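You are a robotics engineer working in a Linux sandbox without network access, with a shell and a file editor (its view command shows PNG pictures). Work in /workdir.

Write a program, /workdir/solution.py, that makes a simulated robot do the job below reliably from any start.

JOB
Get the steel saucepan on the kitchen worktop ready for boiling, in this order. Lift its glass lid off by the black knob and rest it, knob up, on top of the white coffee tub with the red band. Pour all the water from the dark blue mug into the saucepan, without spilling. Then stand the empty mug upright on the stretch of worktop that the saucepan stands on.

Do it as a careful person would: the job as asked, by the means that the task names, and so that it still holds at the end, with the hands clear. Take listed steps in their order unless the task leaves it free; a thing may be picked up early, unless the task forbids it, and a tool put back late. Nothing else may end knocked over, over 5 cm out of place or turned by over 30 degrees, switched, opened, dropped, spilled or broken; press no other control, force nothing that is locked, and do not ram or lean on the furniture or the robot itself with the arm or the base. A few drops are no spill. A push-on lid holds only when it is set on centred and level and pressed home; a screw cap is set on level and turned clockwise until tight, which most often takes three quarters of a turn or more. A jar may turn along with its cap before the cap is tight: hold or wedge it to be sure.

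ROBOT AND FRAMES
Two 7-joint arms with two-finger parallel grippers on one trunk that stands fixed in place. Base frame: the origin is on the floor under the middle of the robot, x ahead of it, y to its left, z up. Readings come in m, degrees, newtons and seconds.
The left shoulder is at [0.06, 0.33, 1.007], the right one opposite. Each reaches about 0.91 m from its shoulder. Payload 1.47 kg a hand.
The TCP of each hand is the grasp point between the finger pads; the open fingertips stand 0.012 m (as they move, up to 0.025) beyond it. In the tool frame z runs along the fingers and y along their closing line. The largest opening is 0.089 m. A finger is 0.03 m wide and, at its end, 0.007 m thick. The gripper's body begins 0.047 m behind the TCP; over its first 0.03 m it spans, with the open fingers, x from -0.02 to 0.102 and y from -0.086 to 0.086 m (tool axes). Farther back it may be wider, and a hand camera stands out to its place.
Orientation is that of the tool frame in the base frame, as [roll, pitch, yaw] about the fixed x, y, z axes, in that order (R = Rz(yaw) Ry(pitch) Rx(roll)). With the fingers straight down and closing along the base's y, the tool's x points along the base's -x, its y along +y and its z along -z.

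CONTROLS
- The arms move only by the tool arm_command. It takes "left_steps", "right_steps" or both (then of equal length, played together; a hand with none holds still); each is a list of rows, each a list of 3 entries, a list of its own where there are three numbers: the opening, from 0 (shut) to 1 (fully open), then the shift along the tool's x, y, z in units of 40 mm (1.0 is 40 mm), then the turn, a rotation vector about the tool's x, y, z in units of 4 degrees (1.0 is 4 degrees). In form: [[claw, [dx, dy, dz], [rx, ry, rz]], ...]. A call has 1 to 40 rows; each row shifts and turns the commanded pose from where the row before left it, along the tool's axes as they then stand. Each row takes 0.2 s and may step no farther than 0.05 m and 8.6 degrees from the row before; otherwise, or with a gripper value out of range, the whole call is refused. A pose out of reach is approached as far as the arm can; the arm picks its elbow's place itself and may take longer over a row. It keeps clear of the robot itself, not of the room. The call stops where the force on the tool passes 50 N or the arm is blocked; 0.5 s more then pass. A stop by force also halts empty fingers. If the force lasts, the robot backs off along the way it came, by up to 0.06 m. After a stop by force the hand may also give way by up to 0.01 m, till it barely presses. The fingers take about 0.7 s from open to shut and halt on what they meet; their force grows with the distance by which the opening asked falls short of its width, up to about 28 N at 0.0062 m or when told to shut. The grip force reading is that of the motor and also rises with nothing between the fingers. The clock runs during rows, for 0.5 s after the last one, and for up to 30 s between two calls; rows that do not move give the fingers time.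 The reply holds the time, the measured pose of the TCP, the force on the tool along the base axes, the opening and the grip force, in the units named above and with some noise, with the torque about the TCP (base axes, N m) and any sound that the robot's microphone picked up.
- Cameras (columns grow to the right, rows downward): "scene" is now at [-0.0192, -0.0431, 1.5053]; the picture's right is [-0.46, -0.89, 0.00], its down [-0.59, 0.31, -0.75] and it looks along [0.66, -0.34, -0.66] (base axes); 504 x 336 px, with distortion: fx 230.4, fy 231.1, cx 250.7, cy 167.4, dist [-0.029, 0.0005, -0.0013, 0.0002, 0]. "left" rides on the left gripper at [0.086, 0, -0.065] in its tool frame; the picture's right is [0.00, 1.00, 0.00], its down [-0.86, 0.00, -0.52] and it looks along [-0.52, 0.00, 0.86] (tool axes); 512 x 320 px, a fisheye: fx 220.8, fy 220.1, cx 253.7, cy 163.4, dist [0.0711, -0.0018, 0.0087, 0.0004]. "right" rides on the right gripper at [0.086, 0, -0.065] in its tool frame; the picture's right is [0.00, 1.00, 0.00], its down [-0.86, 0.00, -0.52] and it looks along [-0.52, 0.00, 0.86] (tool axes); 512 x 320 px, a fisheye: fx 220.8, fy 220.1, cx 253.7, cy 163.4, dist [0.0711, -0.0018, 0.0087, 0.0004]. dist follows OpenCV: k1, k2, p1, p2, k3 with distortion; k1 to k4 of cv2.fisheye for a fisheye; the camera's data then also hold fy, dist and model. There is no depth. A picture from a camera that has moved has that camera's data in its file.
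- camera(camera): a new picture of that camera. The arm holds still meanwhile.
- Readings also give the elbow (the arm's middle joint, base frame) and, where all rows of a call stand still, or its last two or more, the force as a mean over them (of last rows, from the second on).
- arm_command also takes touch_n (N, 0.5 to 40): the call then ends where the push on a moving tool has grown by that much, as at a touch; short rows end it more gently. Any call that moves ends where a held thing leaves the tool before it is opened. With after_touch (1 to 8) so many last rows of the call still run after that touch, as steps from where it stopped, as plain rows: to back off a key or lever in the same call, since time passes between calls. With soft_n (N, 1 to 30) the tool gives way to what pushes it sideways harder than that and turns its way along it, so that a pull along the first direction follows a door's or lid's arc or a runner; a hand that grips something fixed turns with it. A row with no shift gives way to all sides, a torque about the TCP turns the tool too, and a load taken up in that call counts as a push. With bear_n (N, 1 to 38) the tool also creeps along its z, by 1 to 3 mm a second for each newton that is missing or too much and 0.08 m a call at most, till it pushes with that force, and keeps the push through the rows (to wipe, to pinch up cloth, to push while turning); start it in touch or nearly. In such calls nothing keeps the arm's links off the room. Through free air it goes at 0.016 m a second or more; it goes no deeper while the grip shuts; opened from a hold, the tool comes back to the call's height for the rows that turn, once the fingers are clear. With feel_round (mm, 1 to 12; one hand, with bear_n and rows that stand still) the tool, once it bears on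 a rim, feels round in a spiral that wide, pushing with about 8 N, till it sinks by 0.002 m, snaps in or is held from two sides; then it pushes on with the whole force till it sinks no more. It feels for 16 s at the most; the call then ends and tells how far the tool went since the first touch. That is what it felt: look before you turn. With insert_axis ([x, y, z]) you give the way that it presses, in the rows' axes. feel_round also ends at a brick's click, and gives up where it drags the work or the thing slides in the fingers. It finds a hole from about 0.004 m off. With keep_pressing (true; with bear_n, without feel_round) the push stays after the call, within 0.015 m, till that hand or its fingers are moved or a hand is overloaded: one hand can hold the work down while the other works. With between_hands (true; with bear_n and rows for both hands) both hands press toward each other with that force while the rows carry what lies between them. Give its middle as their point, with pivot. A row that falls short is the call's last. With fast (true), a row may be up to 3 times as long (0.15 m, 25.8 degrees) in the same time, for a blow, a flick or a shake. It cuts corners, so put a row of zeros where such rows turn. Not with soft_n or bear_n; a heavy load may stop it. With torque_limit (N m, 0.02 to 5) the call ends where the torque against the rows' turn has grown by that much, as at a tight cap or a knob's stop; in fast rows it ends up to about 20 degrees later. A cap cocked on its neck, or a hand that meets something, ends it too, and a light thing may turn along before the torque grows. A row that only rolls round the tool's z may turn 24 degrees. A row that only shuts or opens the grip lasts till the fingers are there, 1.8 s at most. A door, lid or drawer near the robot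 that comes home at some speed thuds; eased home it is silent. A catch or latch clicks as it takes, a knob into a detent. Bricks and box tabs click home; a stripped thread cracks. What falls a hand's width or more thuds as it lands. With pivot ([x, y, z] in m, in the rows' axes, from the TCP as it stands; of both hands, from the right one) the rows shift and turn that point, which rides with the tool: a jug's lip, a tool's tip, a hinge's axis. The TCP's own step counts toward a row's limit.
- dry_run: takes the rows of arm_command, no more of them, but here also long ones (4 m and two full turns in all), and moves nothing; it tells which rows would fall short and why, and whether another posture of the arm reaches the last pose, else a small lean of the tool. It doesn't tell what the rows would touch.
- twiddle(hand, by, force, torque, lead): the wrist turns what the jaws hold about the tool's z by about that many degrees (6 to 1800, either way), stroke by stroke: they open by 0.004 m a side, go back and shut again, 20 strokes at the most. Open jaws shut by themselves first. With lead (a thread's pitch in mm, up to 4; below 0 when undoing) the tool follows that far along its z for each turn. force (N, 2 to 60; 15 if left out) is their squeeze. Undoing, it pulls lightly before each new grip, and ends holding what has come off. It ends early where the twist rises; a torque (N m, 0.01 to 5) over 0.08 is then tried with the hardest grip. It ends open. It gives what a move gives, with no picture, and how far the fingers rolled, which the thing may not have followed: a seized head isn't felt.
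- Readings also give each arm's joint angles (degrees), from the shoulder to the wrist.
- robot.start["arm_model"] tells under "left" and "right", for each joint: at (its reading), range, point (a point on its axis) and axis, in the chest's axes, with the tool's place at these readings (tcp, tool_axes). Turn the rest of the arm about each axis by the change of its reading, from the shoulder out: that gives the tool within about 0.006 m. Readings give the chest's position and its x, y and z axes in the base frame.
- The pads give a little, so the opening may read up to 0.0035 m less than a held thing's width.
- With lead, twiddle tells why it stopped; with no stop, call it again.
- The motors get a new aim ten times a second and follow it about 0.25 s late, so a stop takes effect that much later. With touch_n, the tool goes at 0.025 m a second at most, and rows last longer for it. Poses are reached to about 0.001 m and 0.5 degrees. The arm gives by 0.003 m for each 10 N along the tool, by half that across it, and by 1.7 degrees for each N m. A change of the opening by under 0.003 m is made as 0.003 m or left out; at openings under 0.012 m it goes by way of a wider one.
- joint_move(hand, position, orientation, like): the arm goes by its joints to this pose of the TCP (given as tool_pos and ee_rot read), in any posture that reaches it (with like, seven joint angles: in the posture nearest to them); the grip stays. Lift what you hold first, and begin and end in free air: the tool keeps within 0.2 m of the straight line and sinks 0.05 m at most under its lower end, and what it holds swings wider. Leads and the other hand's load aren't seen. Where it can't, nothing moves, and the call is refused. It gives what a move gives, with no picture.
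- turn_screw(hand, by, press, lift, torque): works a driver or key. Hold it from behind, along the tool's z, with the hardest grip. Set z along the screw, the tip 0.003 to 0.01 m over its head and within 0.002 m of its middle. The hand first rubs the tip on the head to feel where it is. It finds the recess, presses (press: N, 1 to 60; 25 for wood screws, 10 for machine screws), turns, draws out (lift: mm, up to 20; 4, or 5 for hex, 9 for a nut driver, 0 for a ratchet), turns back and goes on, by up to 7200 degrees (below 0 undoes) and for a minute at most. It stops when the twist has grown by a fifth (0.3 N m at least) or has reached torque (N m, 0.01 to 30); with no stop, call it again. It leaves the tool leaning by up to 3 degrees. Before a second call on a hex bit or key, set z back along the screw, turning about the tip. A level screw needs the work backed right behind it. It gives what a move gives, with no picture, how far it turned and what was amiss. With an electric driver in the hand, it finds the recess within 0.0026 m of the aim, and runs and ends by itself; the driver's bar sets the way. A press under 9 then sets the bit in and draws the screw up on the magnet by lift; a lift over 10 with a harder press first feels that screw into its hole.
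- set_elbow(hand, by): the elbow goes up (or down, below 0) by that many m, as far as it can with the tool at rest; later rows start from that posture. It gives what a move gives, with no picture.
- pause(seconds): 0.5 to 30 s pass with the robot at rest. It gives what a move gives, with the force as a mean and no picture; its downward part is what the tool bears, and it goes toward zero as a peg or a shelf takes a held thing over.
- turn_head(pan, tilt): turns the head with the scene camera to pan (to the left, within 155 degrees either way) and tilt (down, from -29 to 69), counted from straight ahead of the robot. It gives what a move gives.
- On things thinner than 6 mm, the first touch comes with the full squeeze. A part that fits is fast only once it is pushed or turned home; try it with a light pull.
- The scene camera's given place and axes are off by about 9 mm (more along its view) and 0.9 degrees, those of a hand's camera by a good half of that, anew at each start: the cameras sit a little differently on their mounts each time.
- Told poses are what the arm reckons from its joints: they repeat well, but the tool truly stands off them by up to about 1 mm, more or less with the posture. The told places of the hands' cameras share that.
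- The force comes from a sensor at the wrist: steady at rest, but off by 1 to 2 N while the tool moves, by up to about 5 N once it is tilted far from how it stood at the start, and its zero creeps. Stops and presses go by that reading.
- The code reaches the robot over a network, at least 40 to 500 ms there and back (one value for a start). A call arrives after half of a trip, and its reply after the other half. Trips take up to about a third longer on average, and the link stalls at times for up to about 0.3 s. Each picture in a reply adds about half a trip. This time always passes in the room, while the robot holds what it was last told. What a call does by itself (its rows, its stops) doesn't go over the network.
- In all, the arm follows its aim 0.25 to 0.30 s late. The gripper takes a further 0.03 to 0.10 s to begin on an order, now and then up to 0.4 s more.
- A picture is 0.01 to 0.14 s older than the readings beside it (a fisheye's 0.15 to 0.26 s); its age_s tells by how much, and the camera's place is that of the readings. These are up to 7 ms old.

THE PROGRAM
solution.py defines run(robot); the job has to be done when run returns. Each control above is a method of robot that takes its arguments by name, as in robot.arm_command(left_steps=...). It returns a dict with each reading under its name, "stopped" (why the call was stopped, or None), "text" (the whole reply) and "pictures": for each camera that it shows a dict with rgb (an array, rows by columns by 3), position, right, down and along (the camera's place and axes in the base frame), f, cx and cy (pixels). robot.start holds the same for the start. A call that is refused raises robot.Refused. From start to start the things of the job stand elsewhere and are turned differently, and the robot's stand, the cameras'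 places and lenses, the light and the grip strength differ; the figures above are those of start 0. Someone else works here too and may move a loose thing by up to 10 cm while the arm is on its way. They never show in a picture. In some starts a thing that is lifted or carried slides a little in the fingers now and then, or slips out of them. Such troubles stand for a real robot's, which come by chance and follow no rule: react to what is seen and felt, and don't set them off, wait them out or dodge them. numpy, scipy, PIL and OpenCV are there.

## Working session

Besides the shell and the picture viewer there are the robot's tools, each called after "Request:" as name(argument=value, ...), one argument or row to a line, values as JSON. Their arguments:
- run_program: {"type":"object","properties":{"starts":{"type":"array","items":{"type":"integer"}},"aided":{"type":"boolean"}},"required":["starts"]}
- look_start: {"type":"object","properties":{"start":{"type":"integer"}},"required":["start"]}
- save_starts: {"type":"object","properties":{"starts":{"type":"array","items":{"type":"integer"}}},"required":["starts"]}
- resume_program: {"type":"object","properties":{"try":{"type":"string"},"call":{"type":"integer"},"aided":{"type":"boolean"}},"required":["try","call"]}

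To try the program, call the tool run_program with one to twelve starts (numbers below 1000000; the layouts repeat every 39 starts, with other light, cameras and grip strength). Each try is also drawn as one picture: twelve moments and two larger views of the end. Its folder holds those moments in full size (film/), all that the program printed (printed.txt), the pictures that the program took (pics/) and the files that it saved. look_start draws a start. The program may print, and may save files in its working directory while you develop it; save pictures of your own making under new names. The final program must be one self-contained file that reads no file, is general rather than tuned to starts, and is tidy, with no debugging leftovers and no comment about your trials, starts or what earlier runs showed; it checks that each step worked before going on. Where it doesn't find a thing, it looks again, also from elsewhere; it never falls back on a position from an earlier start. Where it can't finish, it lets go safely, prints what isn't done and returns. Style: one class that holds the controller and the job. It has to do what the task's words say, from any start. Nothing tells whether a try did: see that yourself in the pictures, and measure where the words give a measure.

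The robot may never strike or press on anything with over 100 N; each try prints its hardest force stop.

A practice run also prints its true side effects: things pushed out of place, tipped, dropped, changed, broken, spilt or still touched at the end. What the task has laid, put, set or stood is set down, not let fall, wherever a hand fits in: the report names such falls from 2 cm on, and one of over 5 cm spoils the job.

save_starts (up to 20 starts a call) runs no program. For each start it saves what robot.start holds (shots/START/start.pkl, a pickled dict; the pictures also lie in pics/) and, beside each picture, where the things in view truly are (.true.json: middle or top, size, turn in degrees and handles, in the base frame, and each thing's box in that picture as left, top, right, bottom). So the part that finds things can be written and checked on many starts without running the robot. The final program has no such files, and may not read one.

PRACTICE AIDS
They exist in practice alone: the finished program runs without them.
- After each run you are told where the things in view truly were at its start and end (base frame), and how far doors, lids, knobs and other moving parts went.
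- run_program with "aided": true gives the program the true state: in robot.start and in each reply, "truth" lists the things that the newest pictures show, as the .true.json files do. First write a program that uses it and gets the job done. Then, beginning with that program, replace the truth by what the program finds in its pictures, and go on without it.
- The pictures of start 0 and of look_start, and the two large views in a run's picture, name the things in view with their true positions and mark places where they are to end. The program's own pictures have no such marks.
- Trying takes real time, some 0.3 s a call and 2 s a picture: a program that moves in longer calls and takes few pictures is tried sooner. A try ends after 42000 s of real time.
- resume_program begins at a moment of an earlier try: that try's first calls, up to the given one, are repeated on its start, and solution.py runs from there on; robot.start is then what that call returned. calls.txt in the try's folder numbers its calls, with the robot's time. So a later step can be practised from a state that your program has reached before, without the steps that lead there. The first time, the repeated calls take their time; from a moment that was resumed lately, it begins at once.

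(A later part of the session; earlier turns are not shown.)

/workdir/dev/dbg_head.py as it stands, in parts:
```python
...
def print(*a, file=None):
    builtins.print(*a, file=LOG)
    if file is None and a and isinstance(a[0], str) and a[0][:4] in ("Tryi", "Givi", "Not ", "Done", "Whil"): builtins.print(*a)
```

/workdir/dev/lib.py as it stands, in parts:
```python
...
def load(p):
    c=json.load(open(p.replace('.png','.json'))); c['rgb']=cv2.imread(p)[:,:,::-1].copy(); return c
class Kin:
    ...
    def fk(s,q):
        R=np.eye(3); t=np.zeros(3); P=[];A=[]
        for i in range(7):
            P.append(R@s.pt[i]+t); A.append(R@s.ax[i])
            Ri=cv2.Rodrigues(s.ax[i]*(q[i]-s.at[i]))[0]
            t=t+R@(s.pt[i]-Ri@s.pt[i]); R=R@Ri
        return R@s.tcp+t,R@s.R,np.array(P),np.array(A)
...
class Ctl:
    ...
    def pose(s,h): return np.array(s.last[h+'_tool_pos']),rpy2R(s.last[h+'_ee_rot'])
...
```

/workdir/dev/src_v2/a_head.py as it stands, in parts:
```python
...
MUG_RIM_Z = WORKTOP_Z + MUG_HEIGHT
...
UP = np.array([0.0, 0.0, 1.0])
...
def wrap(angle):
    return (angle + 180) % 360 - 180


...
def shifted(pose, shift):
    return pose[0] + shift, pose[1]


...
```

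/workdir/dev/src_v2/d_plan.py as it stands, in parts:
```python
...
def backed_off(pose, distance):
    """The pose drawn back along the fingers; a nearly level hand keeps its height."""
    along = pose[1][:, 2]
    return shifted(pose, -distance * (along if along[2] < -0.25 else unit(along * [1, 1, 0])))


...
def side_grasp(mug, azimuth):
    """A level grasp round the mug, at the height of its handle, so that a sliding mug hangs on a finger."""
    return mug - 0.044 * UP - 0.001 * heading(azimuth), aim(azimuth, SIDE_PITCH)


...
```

View /workdir/runs/040_start219/film.png

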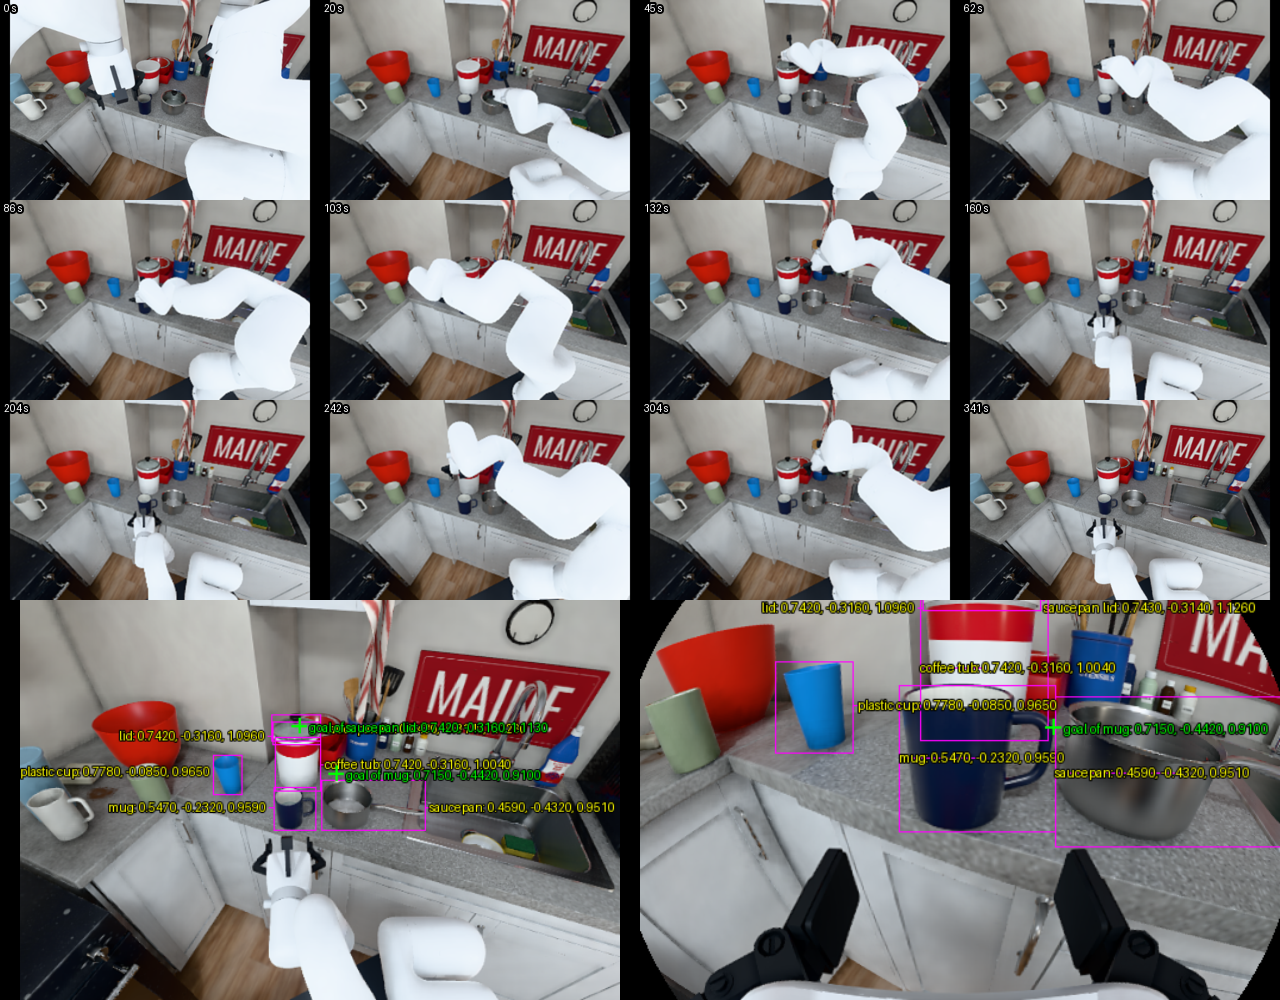

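Request:
run_program(
  starts=[219],
)

```text
start 219: the program ran to its end; ended at 341 s after 190 calls; force stops 0; side effects: none; picture: runs/041_start219/film.png
truly, at the start (base frame, m): saucepan lid middle [0.509, -0.382, 1.008], turned -135.0 degrees; coffee tub middle [0.742, -0.315, 1.004], turned 122.0 degrees; mug middle [0.563, -0.229, 0.959], turned -53.0 degrees; saucepan middle [0.459, -0.432, 0.951], turned -135.0 degrees; left kitchen worktop top [0.715, -0.442, 0.91], turned -135.0 degrees; striped dish towel middle [0.593, -0.467, 1.379], its own corners [[0.585, -0.452, 1.164], [0.586, -0.508, 1.18], [0.524, -0.45, 1.581], [0.643, -0.446, 1.492]], 14% lying open
truly, at the end (base frame, m): saucepan lid middle [0.743, -0.316, 1.126], turned -136.0 degrees; coffee tub middle [0.743, -0.315, 1.004], turned 122.0 degrees; mug middle [0.547, -0.231, 0.959], turned -108.0 degrees; saucepan middle [0.459, -0.432, 0.951], turned -135.0 degrees; left kitchen worktop top [0.715, -0.442, 0.91], turned -135.0 degrees; plastic cup middle [0.778, -0.085, 0.965], turned -135.0 degrees; lid middle [0.743, -0.315, 1.096], turned 122.0 degrees
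Trying again: the arm fell short of a pose
Trying again: the arm fell short of a pose
Trying again: the arm fell short of a pose
Trying again: the arm fell short of a pose
Trying again: the arm fell short of a pose
Trying again: the arm fell short of a pose
Trying again: the arm fell short of a pose
Trying again: the arm fell short of a pose
Trying again: the arm fell short of a pose
Trying again: the arm fell short of a pose
Trying again: the arm fell short of a pose
Giving up: too many attempts
Not done: the water is not poured; the mug is not stood down
```

```bash
cd /workdir && grep -E "^[0-9]+ \[|LOOK|side|turn|Trying" runs/041_start219/log.txt | cut -c1-135 | sed -n 28,75p; cat dev/lib.py | head -60
```

```text
71 [0.519, -0.2044, 1.1802] F [-0.2, -0.4, -0.2] w 0.0883 [-14, -25, 29, 115, -6, 56, 33] E [-0.01 -0.28  1.29] 
LOOK 7 look_down_on t=71
turn (array([ 0.5518, -0.214 ,  1.0081]), (-10.0, -65.0))
74 [0.5074, -0.2065, 1.0441] F [-0.3, -0.3, -0.2] w 0.0883 [-12, -29, 31, 143, -8, 26, 36] E [-0.04 -0.28  1.28] 
LOOK 8 take t=74
76 [0.5175, -0.2074, 1.0324] F [-0.2, -0.4, -0.3] w 0.0883 [-15, -26, 33, 143, -10, 24, 38] E [-0.02 -0.28  1.29] 
80 [0.5528, -0.2136, 0.9901] F [-0.2, -0.4, 0.0] w 0.0883 [-28, -17, 42, 142, -22, 15, 46] E [ 0.03 -0.28  1.3 ] 
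LOOK 9 check_between_fingers t=80
84 [0.5525, -0.2138, 0.998] F [-0.1, -0.5, -4.5] w 0.0809 [-26, -17, 41, 141, -20, 16, 44] E [ 0.03 -0.28  1.3 ] 
89 [0.5527, -0.2143, 0.9981] F [-0.1, 0.4, -4.3] w 0.0809 [-79, -24, 98, 113, -17, 60, 94] E [ 0.09 -0.19  1.27] 
92 [0.5528, -0.2136, 0.9896] F [-0.4, -0.3, -3.1] w 0.0809 [-80, -25, 99, 113, -17, 59, 94] E [ 0.09 -0.19  1.27] stopped in row 4 (rig
94 [0.5532, -0.2137, 0.9895] F [0.0, 0.1, -0.6] w 0.0809 [-80, -26, 100, 113, -16, 60, 94] E [ 0.09 -0.19  1.27] 
101 [0.5337, -0.1725, 1.0423] F [-0.4, -0.7, -0.5] w 0.0888 [-73, -25, 96, 105, -16, 70, 94] E [ 0.07 -0.19  1.27] 
104 [0.5098, -0.0605, 1.2402] F [-0.2, -0.1, -0.2] w 0.0888 [-31, -7, 64, 84, -13, 76, 45] E [ 0.07 -0.28  1.3 ] 
108 [0.4763, -0.3731, 1.1801] F [-0.3, -0.3, -0.4] w 0.0888 [-22, -37, 13, 127, 5, 53, 3] E [-0.06 -0.27  1.27] 
LOOK 10 look_down_on t=108
111 [0.5189, -0.2044, 1.1813] F [-0.1, -0.1, -0.3] w 0.0888 [-26, -28, 37, 115, 2, 55, 27] E [-0.02 -0.25  1.28] 
LOOK 11 look_down_on t=111
side -20.0 -88.0
115 [0.4777, -0.1851, 0.9643] F [-0.3, -0.1, 0.0] w 0.0888 [-42, -87, 98, 162, 11, -5, 85] E [-0.12 -0.09  1.01] 
LOOK 12 take t=115
117 [0.4925, -0.1914, 0.9635] F [-0.4, -0.5, -0.2] w 0.0888 [-47, -87, 98, 161, 11, -8, 84] E [-0.1  -0.08  1.01] 
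118 [0.4991, -0.1937, 0.9634] F [-0.2, -0.7, -0.2] w 0.0888 [-49, -87, 98, 160, 11, -10, 84] E [-0.09 -0.07  1.01] 
121 [0.424, -0.1675, 0.9629] F [-0.3, -0.4, -0.1] w 0.0888 [-25, -88, 98, 166, 12, 8, 85] E [-0.18 -0.16  1.01] 
Trying again: the arm fell short of a pose
126 [0.5093, -0.0595, 1.2406] F [-0.5, -0.3, 0.4] w 0.0888 [-45, -14, 73, 84, -4, 76, 39] E [ 0.05 -0.25  1.29] 
128 [0.51, -0.06, 1.2392] F [-0.1, -0.2, 0.0] w 0.0888 [-3, -3, 41, 84, -20, 78, 49] E [ 0.08 -0.3   1.3 ] 
131 [0.4764, -0.3735, 1.1816] F [-0.5, -0.3, -0.1] w 0.0888 [-5, -35, 1, 127, -6, 53, 13] E [-0.07 -0.32  1.28] 
LOOK 13 look_down_on t=131
135 [0.5209, -0.205, 1.1805] F [-0.6, -0.1, 0.0] w 0.0888 [-5, -23, 23, 115, -11, 56, 37] E [-0.01 -0.3   1.3 ] 
LOOK 14 look_down_on t=135
side -20.0 -86.0
138 [0.4767, -0.1861, 0.964] F [-0.1, -0.1, -0.1] w 0.0888 [-42, -87, 88, 162, -26, -5, 113] E [-0.12 -0.09  1.02] 
LOOK 15 take t=138
140 [0.4932, -0.1911, 0.964] F [-0.6, -0.5, -0.2] w 0.0888 [-47, -89, 89, 160, -25, -9, 113] E [-0.1  -0.08  1.01] 
141 [0.4982, -0.1927, 0.9638] F [-0.4, -0.5, -0.1] w 0.0888 [-49, -89, 89, 160, -25, -10, 113] E [-0.09 -0.07  1.01] 
144 [0.4231, -0.1659, 0.9642] F [-0.1, -0.3, -0.3] w 0.0888 [-25, -82, 88, 165, -24, 9, 111] E [-0.18 -0.16  1.05] 
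Trying again: the arm fell short of a pose
149 [0.5107, -0.0615, 1.2408] F [-0.2, -0.4, 0.0] w 0.0888 [-11, -3, 49, 83, -18, 78, 48] E [ 0.08 -0.29  1.3 ] 
152 [0.4755, -0.3729, 1.1789] F [-0.4, -0.1, 0.1] w 0.0888 [-12, -36, 7, 128, -1, 53, 10] E [-0.07 -0.3   1.27] 
LOOK 16 look_down_on t=152
155 [0.521, -0.2049, 1.1809] F [-0.4, -0.2, -0.4] w 0.0888 [-13, -24, 29, 115, -6, 56, 33] E [-0.01 -0.29  1.29] 
LOOK 17 look_down_on t=155
side -20.0 -88.0
159 [0.477, -0.1857, 0.9644] F [-0.3, -0.6, -0.1] w 0.0888 [-42, -88, 93, 163, -6, -5, 98] E [-0.12 -0.09  1.01] 
LOOK 18 take t=159
161 [0.4932, -0.1918, 0.9633] F [-0.5, -0.6, -0.4] w 0.0888 [-47, -88, 93, 161, -6, -9, 98] E [-0.1  -0.08  1.01] 
162 [0.4997, -0.1938, 0.9633] F [-0.4, -0.5, -0.2] w 0.0888 [-49, -88, 93, 161, -6, -11, 98] E [-0.09 -0.07  1.01] 
import numpy as np, cv2, pickle, json
from scipy.spatial.transform import Rotation as Rot
from scipy.optimize import least_squares
np.set_printoptions(precision=4,suppress=True,linewidth=160)
def rpy2R(r): return Rot.from_euler('xyz',r,degrees=True).as_matrix()
def R2rpy(R): return Rot.from_matrix(R).as_euler('xyz',degrees=True)
def aim(az,pitch,roll=0):
    a,p=np.radians([az,pitch])
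    z=np.array([np.cos(p)*np.cos(a),np.cos(p)*np.sin(a),-np.sin(p)])
    x=np.array([np.sin(p)*np.cos(a),np.sin(p)*np.sin(a),np.cos(p)])
    return np.column_stack([x,np.cross(z,x),z])@Rot.from_euler('z',roll,degrees=True).as_matrix()
def project(c,P):
    P=np.atleast_2d(P)-np.array(c['position'])
    X=P@np.array([c['right'],c['down'],c['along']]).T
    k=c['dist']
    if c['model']=='fisheye':
        r=np.hypot(X[:,0],X[:,1])+1e-12; th=np.arctan2(r,X[:,2]); t2=th*th
        s=th*(1+t2*(k[0]+t2*(k[1]+t2*(k[2]+t2*k[3]))))/r
        x,y=X[:,0]*s,X[:,1]*s
    else:
        a,b=X[:,0]/X[:,2],X[:,1]/X[:,2]; r2=a*a+b*b; s=1+r2*(k[0]+r2*(k[1]+r2*k[4]))
        x=a*s+2*k[2]*a*b+k[3]*(r2+2*a*a); y=b*s+k[2]*(r2+2*b*b)+2*k[3]*a*b
    return np.column_stack([c['cx']+c['f']*x,c['cy']+c['fy']*y])
def rays(c,uv):
    uv=np.atleast_2d(uv).astype(float); k=c['dist']
    x=(uv[:,0]-c['cx'])/c['f']; y=(uv[:,1]-c['cy'])/c['fy']
    if c['model']=='fisheye':
        rd=np.hypot(x,y)+1e-12; th=rd.copy()
        for _ in range(12):
            t2=th*th; th=rd/(1+t2*(k[0]+t2*(k[1]+t2*(k[2]+t2*k[3]))))
        D=np.column_stack([x/rd*np.sin(th),y/rd*np.sin(th),np.cos(th)])
    else:
        a,b=x.copy(),y.copy()
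        for _ in range(10):
            r2=a*a+b*b; s=1+r2*(k[0]+r2*(k[1]+r2*k[4]))
            a,b=(x-2*k[2]*a*b-k[3]*(r2+2*a*a))/s,(y-k[2]*(r2+2*b*b)-2*k[3]*a*b)/s
        D=np.column_stack([a,b,np.ones_like(a)]); D/=np.linalg.norm(D,axis=1)[:,None]
    return D@np.array([c['right'],c['down'],c['along']])
def onplane(c,uv,z):
    D=rays(c,uv); o=np.array(c['position']); return o+D*((z-o[2])/D[:,2])[:,None]
def tri(obs):
    A=np.zeros((3,3)); b=np.zeros(3)
    for c,uv in obs:
        d=rays(c,uv)[0]; M=np.eye(3)-np.outer(d,d); A+=M; b+=M@np.array(c['position'])
    return np.linalg.solve(A,b)
def load(p):
    c=json.load(open(p.replace('.png','.json'))); c['rgb']=cv2.imread(p)[:,:,::-1].copy(); return c
class Kin:
    def __init__(s,start,hand):
        m=start['arm_model'][hand]; s.at=np.radians(m['at']); s.lim=np.radians(m['range'])
        C=np.array(start['chest axes']).T; o=np.array(start['chest position'])
        s.pt=np.array(m['point'])@C.T+o; s.ax=np.array(m['axis'])@C.T; s.ax/=np.linalg.norm(s.ax,axis=1)[:,None]
        s.tcp=C@np.array(m['tcp'])+o; s.R=C@np.array(m['tool_axes']).T
    def fk(s,q):
        R=np.eye(3); t=np.zeros(3); P=[];A=[]
        for i in range(7):
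            P.append(R@s.pt[i]+t); A.append(R@s.ax[i])
            Ri=cv2.Rodrigues(s.ax[i]*(q[i]-s.at[i]))[0]
            t=t+R@(s.pt[i]-Ri@s.pt[i]); R=R@Ri
        return R@s.tcp+t,R@s.R,np.array(P),np.array(A)
```

```bash
cd /workdir/dev && sed -n 60,90p lib.py && cat > k3.py <<'EOF'
exec(open('/workdir/dev/t.py').read())
sys.path.insert(0,'/workdir/dev')
import lib
st=pickle.load(open('/workdir/shots/16/start.pkl','rb')); K=lib.Kin(st,'right')
rng=np.random.default_rng(0)
def info(q):
    p,R,P,A=K.fk(q); S,E,W=P[1],P[3],P[5]
    n=(W-S)/np.linalg.norm(W-S); up=np.array([0,0,1.])-n*n[2]; up/=np.linalg.norm(up); right=np.cross(n,up)
    e=E-S; return E,np.degrees(np.arctan2(e@right,e@up))
def solve(pose,sw,q0):
    def f(q):
        p,R,P,A=K.fk(q); return np.r_[p-pose[0],.3*Rotation.from_matrix(R.T@pose[1]).as_rotvec(),.003*wrap(info(q)[1]-sw)]
    r=least_squares(f,np.radians(q0)); return np.degrees(r.x),r.cost<1e-8
if __name__=='__main__':
  mug=np.array([.5525,-.214,MUG_RIM_Z])
  for nm,pose in(('high',shifted(backed_off(side_grasp(mug,-20),.08),.22*UP)),('standoff',backed_off(side_grasp(mug,-20),.08)),('grasp',side_grasp(mug,-20)),('standoff-30',backed_off(side_grasp(mug,-30),.08)),('grasp-30',side_grasp(mug,-30))):
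    print(nm,pose[0])
    for br,q0 in(('A',[10,5,25,145,-120,60,145]),('B',[10,-20,25,160,60,-60,-35])):
        q=q0
        for sw in(0,-15,-30,-45,-60,-80):
            q,ok=solve(pose,sw,q); print('  ',br,sw,ok,np.round(q).astype(int),info(np.radians(q))[0].round(2))
        q=q0
        for sw in(15,30):
            q,ok=solve(pose,sw,q); print('  ',br,sw,ok,np.round(q).astype(int),info(np.radians(q))[0].round(2))
EOF
python k3.py; cd ..; for r in 037_start26 037_start35 039_start15 038_start1 036_start35; do echo $r; grep -E "^[0-9]+ \[|^side" runs/$r/log.txt | grep -B1 -A3 "^side" | cut -c1-135 | head -5; done
```

```text
        return R@s.tcp+t,R@s.R,np.array(P),np.array(A)
    def ik(s,p,R,q,n=100):
        q=np.array(q,float)
        for _ in range(n):
            pp,RR,P,A=s.fk(q)
            e=np.r_[p-pp,0.3*cv2.Rodrigues(R@RR.T)[0].ravel()]
            if np.linalg.norm(e)<1e-4: break
            J=np.vstack([np.cross(A,pp-P).T,0.3*A.T])
            dq=J.T@np.linalg.solve(J@J.T+1e-4*np.eye(6),e)
            q=np.clip(q+dq*min(1,0.3/np.abs(dq).max()),s.lim[:,0],s.lim[:,1])
        return q,np.linalg.norm(e)
class Ctl:
    def __init__(s,robot):
        s.r=robot; s.last=dict(robot.start); s.grip={'left':1.,'right':1.}
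    def take(s,rep,tag=''):
        s.last.update({k:v for k,v in rep.items()}); L=s.last
        if not tag.startswith('cam'): print(tag,L['time_s'],L['right_tool_pos'],'F',L['right_ft_force'],'T',L['right_wrist_torque'],'w',L['right_gripper_width'],L['right_grip_force'],[int(x) for x in L['right_joint angles']],(rep.get('stopped') or '')[:70],{k:v for k,v in rep.items() if 'sound' in k or 'hear' in k} or '')
        return rep
    def pose(s,h): return np.array(s.last[h+'_tool_pos']),rpy2R(s.last[h+'_ee_rot'])
    def rows(s,h,poses,step=0.04,turn=7,grip=None):
        p,R=s.pose(h); out=[]
        g=s.grip[h] if grip is None else grip
        for p1,R1 in poses:
            p1=np.array(p1,float); rv=Rot.from_matrix(R.T@R1).as_rotvec(); d=p1-p
            n=max(1,int(np.ceil(max(np.linalg.norm(d)/step,np.degrees(np.linalg.norm(rv))/turn))))
            for i in range(n):
                out.append([g,list(R.T@d/n/0.04),list(np.degrees(rv)/n/4)]); R=R@Rot.from_rotvec(rv/n).as_matrix()
            p=p1
        return json.loads(json.dumps(out))
    def go(s,h,poses,step=0.04,turn=7,grip=None,**kw):
        rows=s.rows(h,poses,step,turn,grip)
high [ 0.4764 -0.1863  1.184 ]
   A 0 True [ 45 -34   0 145 -96  65 111] [-0.02 -0.41  1.28]
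   A -15 True [ 19 -36  18 145 -90  51 112] [-0.07 -0.36  1.27]
   A -30 True [ -2 -43  32 145 -83  38 111] [-0.1  -0.3   1.25]
   A -45 True [-18 -52  41 146 -72  24 107] [-0.12 -0.23  1.22]
   A -60 True [-31 -63  47 149 -52  12  93] [-0.13 -0.17  1.17]
   A -80 True [-42 -78  64 151  30   7  31] [-0.12 -0.11  1.09]
   A 15 True [  70  -36  -18  145 -101   78  110] [ 0.03 -0.46  1.27]
   A 30 True [  91  -43  -32  146 -108   92  107] [ 0.09 -0.5   1.25]
   B 0 True [ 55  -4   0 132  84 -75 -52] [ 0.08 -0.3   1.3 ]
   B -15 True [-22 -15  71 132  91 -62 -51] [ 0.03 -0.26  1.29]
   B -30 True [-33 -28  77 132  99 -49 -53] [-0.02 -0.22  1.27]
   B -45 True [-39 -42  76 130 111 -37 -60] [-0.05 -0.17  1.23]
   B -60 True [-45 -54  73 126 134 -27 -79] [-0.07 -0.13  1.19]
   B -80 True [ -53  -68   60  121  188  -23 -134] [-0.06 -0.09  1.14]
   B 15 True [132 -15 -72 131  77 -88 -55] [ 0.14 -0.34  1.29]
   B 30 True [ 143  -28  -77  130   69 -101  -59] [ 0.19 -0.37  1.27]
standoff [ 0.4764 -0.1863  0.964 ]
   A 0 True [  47   -6    0  156 -108   75  151] [ 0.07 -0.31  1.3 ]
   A -15 True [ -22  -16   68  155 -103   62  155] [ 0.02 -0.26  1.29]
   A -30 True [-33 -30  78 154 -99  48 157] [-0.03 -0.21  1.27]
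   A -45 True [-38 -45  81 154 -95  34 159] [-0.07 -0.16  1.22]
   A -60 True [-41 -60  81 154 -90  20 160] [-0.09 -0.13  1.16]
   A -80 True [-44 -80  81 155 -77   2 155] [-0.11 -0.09  1.07]
   A 15 True [-246  -16  294  157 -113   88  147] [ 0.13 -0.37  1.29]
   A 30 True [-234  -31  283  158 -120  101  142] [ 0.18 -0.41  1.27]
   B 0 True [ 52  29   0 145  73 -84  -6] [ 0.17 -0.18  1.24]
   B -15 True [ 81  32 -27 146  78 -71  -1] [ 0.12 -0.14  1.23]
   B -30 True [101  41 -46 147  82 -58   2] [ 0.06 -0.11  1.2 ]
   B -45 True [114  52 -57 148  87 -44   4] [ 0.   -0.08  1.16]
   B -60 True [122  65 -64 148  93 -31   4] [-0.05 -0.07  1.11]
   B -80 True [128  84 -73 139 135 -14 -35] [-0.08 -0.07  1.02]
   B 15 True [ 25  33  27 144  67 -97 -11] [ 0.23 -0.23  1.23]
   B 30 True [   6   42   46  142   60 -109  -19] [ 0.28 -0.27  1.2 ]
grasp [ 0.5516 -0.2137  0.964 ]
   A 0 True [  33    1    0  148 -120   68  153] [ 0.11 -0.3   1.3 ]
   A -15 True [ 118   15  -86  146 -117   56  159] [ 0.07 -0.24  1.29]
   A -30 True [ 119   30  -89  145 -114   44  165] [ 0.04 -0.18  1.26]
   A -45 True [ 118   44  -91  143 -112   31  172] [ 0.01 -0.13  1.22]
   A -60 True [ 117   59  -92  141 -113   18  181] [-0.01 -0.08  1.16]
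   A -80 True [ 114   79  -94  135 -128    2  208] [-0.01 -0.05  1.07]
   A 15 True [ -55   15   89  149 -125   80  146] [ 0.15 -0.36  1.29]
   A 30 True [ -56   30   91  150 -132   91  139] [ 0.19 -0.42  1.26]
   B 0 True [ 39  32   0 138  61 -81  -9] [ 0.21 -0.2   1.23]
   B -15 True [ 65  34 -26 140  65 -69  -1] [ 0.17 -0.15  1.22]
   B -30 True [ 84  42 -45 142  67 -58   6] [ 0.12 -0.11  1.2 ]
   B -45 True [ 97  53 -57 143  68 -46  14] [ 0.08 -0.08  1.16]
   B -60 True [105  65 -66 146  64 -34  26] [ 0.03 -0.05  1.11]
   B -80 True [113  81 -76 153  34 -21  61] [-0.01 -0.04  1.04]
   B 15 True [ 15  35  26 136  55 -92 -17] [ 0.25 -0.26  1.22]
   B 30 True [  -3   43   45  134   48 -101  -27] [ 0.29 -0.3   1.19]
standoff-30 [ 0.4824 -0.1735  0.964 ]
   A 0 True [ 51   2   0 146 -95  82 149] [ 0.1  -0.28  1.3 ]
   A -15 True [131  15 -82 146 -89  69 149] [ 0.04 -0.23  1.29]
   A -30 True [135  30 -88 146 -82  55 148] [-0.01 -0.19  1.26]
   A -45 True [135  45 -91 147 -74  41 145] [-0.05 -0.15  1.22]
   A -60 True [135  60 -92 148 -62  29 138] [-0.08 -0.12  1.16]
   A -80 True [136  80 -90 153 -24  15 111] [-0.11 -0.09  1.06]
   A 15 True [ -28   15   82  146 -101   96  147] [ 0.16 -0.32  1.29]
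   A 30 True [ -32   30   88  147 -108  109  144] [ 0.21 -0.36  1.26]
   B 0 True [ 54  34   0 132  86 -85 -14] [ 0.18 -0.16  1.22]
   B -15 True [ 78  37 -24 132  93 -72 -14] [ 0.12 -0.12  1.21]
   B -30 True [ 96  45 -43 131 101 -59 -16] [ 0.07 -0.09  1.19]
   B -45 True [108  56 -56 130 112 -46 -22] [ 0.02 -0.07  1.15]
   B -60 True [115  68 -66 127 129 -36 -36] [-0.01 -0.06  1.1 ]
   B -80 True [119  84 -80 122 166 -28 -72] [-0.03 -0.05  1.03]
   B 15 True [ 31  37  24 131  78 -98 -17] [ 0.23 -0.2   1.21]
   B 30 True [  13   45   43  130   70 -110  -21] [ 0.28 -0.24  1.19]
grasp-30 [ 0.5516 -0.2135  0.964 ]
   A 0 True [  38    6    0  142 -107   75  149] [ 0.13 -0.28  1.29]
   A -15 True [ 104   16  -69  141 -101   62  152] [ 0.08 -0.22  1.28]
   A -30 True [114  30 -81 140 -96  48 154] [ 0.05 -0.17  1.26]
   A -45 True [116  45 -87 140 -90  35 155] [ 0.02 -0.12  1.21]
   A -60 True [117  59 -90 141 -82  22 153] [-0.01 -0.08  1.16]
   A -80 True [117  79 -93 144 -55   4 136] [-0.02 -0.05  1.06]
   A 15 True [ -30   16   70  142 -113   88  145] [ 0.17 -0.34  1.28]
   A 30 True [ -40   30   82  144 -120  100  140] [ 0.21 -0.39  1.26]
   B 0 True [ 42  36   0 128  74 -81 -16] [ 0.22 -0.19  1.21]
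   B -15 True [ 65  38 -24 129  81 -69 -12] [ 0.17 -0.14  1.21]
   B -30 True [ 83  46 -42 129  88 -56 -11] [ 0.12 -0.1   1.18]
   B -45 True [ 95  57 -55 129  96 -43 -11] [ 0.08 -0.07  1.14]
   B -60 True [102  69 -64 127 109 -30 -18] [ 0.05 -0.04  1.09]
   B -80 True [106  85 -78 119 156 -19 -62] [ 0.03 -0.03  1.02]
   B 15 True [ 20  39  24 127  67 -93 -21] [ 0.26 -0.23  1.21]
   B 30 True [   4   47   42  125   59 -104  -28] [ 0.3  -0.28  1.18]
037_start26
90 [0.5497, -0.1788, 1.1797] F [-0.2, -2.2, -0.5] w 0.0887 [-4, -15, 25, 108, -16, 57, 42] E [ 0.03 -0.31  1.3 ] 
side -40.0 -88.0
94 [0.5215, -0.1348, 0.9642] F [-0.6, -6.6, -1.0] w 0.0887 [-2, 30, 60, 126, -100, 110, 142] E [ 0.23 -0.29  1.25] 
95 [0.533, -0.1447, 0.9643] F [-0.7, -6.6, -1.0] w 0.0887 [-4, 29, 60, 127, -101, 108, 142] E [ 0.23 -0.3   1.25] 
99 [0.5829, -0.1866, 0.9638] F [-0.7, -6.5, -1.1] w 0.0887 [-9, 28, 55, 126, -107, 100, 140] E [ 0.23 -0.32  1.25] 
037_start35
134 [0.5702, -0.1915, 1.1804] F [0.3, -0.4, -0.3] w 0.0888 [9, -11, 11, 106, -21, 57, 43] E [ 0.05 -0.32  1.3 ] 
side -25.0 -85.0
138 [0.5313, -0.1675, 0.9643] F [0.5, 0.0, -0.6] w 0.0888 [-1, 7, 46, 142, -107, 80, 147] E [ 0.13 -0.29  1.29] 
139 [0.5445, -0.1741, 0.9645] F [0.1, -0.3, -1.0] w 0.0888 [-2, 8, 45, 141, -110, 79, 147] E [ 0.14 -0.3   1.29] 
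143 [0.6037, -0.2014, 0.9637] F [-0.1, -0.3, -0.8] w 0.0888 [-5, 13, 39, 135, -119, 75, 145] E [ 0.17 -0.31  1.28] 
039_start15
129 [0.5803, -0.2107, 1.1799] F [0.0, -0.1, -0.1] w 0.0887 [6, -10, 11, 106, -19, 56, 40] E [ 0.06 -0.32  1.3 ] 
side -20.0 -88.0
133 [0.5373, -0.1911, 0.9644] F [0.5, 0.1, 0.2] w 0.0887 [-13, 1, 51, 147, -116, 71, 151] E [ 0.11 -0.3   1.3 ] 
135 [0.5527, -0.1978, 0.9647] F [0.1, 0.1, 0.2] w 0.0887 [-14, 3, 50, 145, -119, 71, 151] E [ 0.12 -0.3   1.3 ] 
139 [0.6144, -0.2199, 0.9637] F [0.2, -0.3, 0.4] w 0.0887 [-16, 12, 44, 137, -128, 70, 148] E [ 0.16 -0.32  1.28] 
038_start1
68 [0.5877, -0.179, 1.1793] F [-0.5, -0.4, 0.2] w 0.0883 [-20, -9, 39, 102, -16, 56, 41] E [ 0.06 -0.3   1.3 ] 
side -25.0 -87.0
72 [0.5076, -0.1544, 0.9649] F [-0.3, -1.0, 0.0] w 0.0883 [-49, -67, 87, 145, -62, 16, 139] E [-0.08 -0.09  1.12] 
77 [0.5092, -0.0595, 1.2399] F [-0.3, -0.2, -0.2] w 0.0883 [-7, -3, 45, 83, -20, 78, 49] E [ 0.08 -0.3   1.3 ] 
80 [0.474, -0.3739, 1.18] F [-0.1, -0.4, -0.1] w 0.0883 [-9, -36, 4, 128, -3, 53, 11] E [-0.07 -0.3   1.27] 
036_start35
93 [0.5672, -0.1947, 1.1794] F [0.2, -0.3, -0.5] w 0.0888 [6, -12, 14, 106, -19, 57, 42] E [ 0.05 -0.32  1.3 ] 
side -10.0 -84.0
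97 [0.5228, -0.1892, 0.9641] F [0.5, -0.4, -1.2] w 0.0888 [-29, -12, 64, 153, -127, 56, 162] E [ 0.05 -0.27  1.3 ] 
98 [0.5378, -0.1922, 0.9643] F [-0.3, -0.3, -1.1] w 0.0888 [-31, -7, 64, 151, -129, 59, 160] E [ 0.07 -0.28  1.3 ] 
102 [0.6006, -0.2029, 0.9641] F [-0.1, -0.8, -0.6] w 0.0888 [-37, 9, 62, 142, -139, 64, 152] E [ 0.15 -0.34  1.29] 
```

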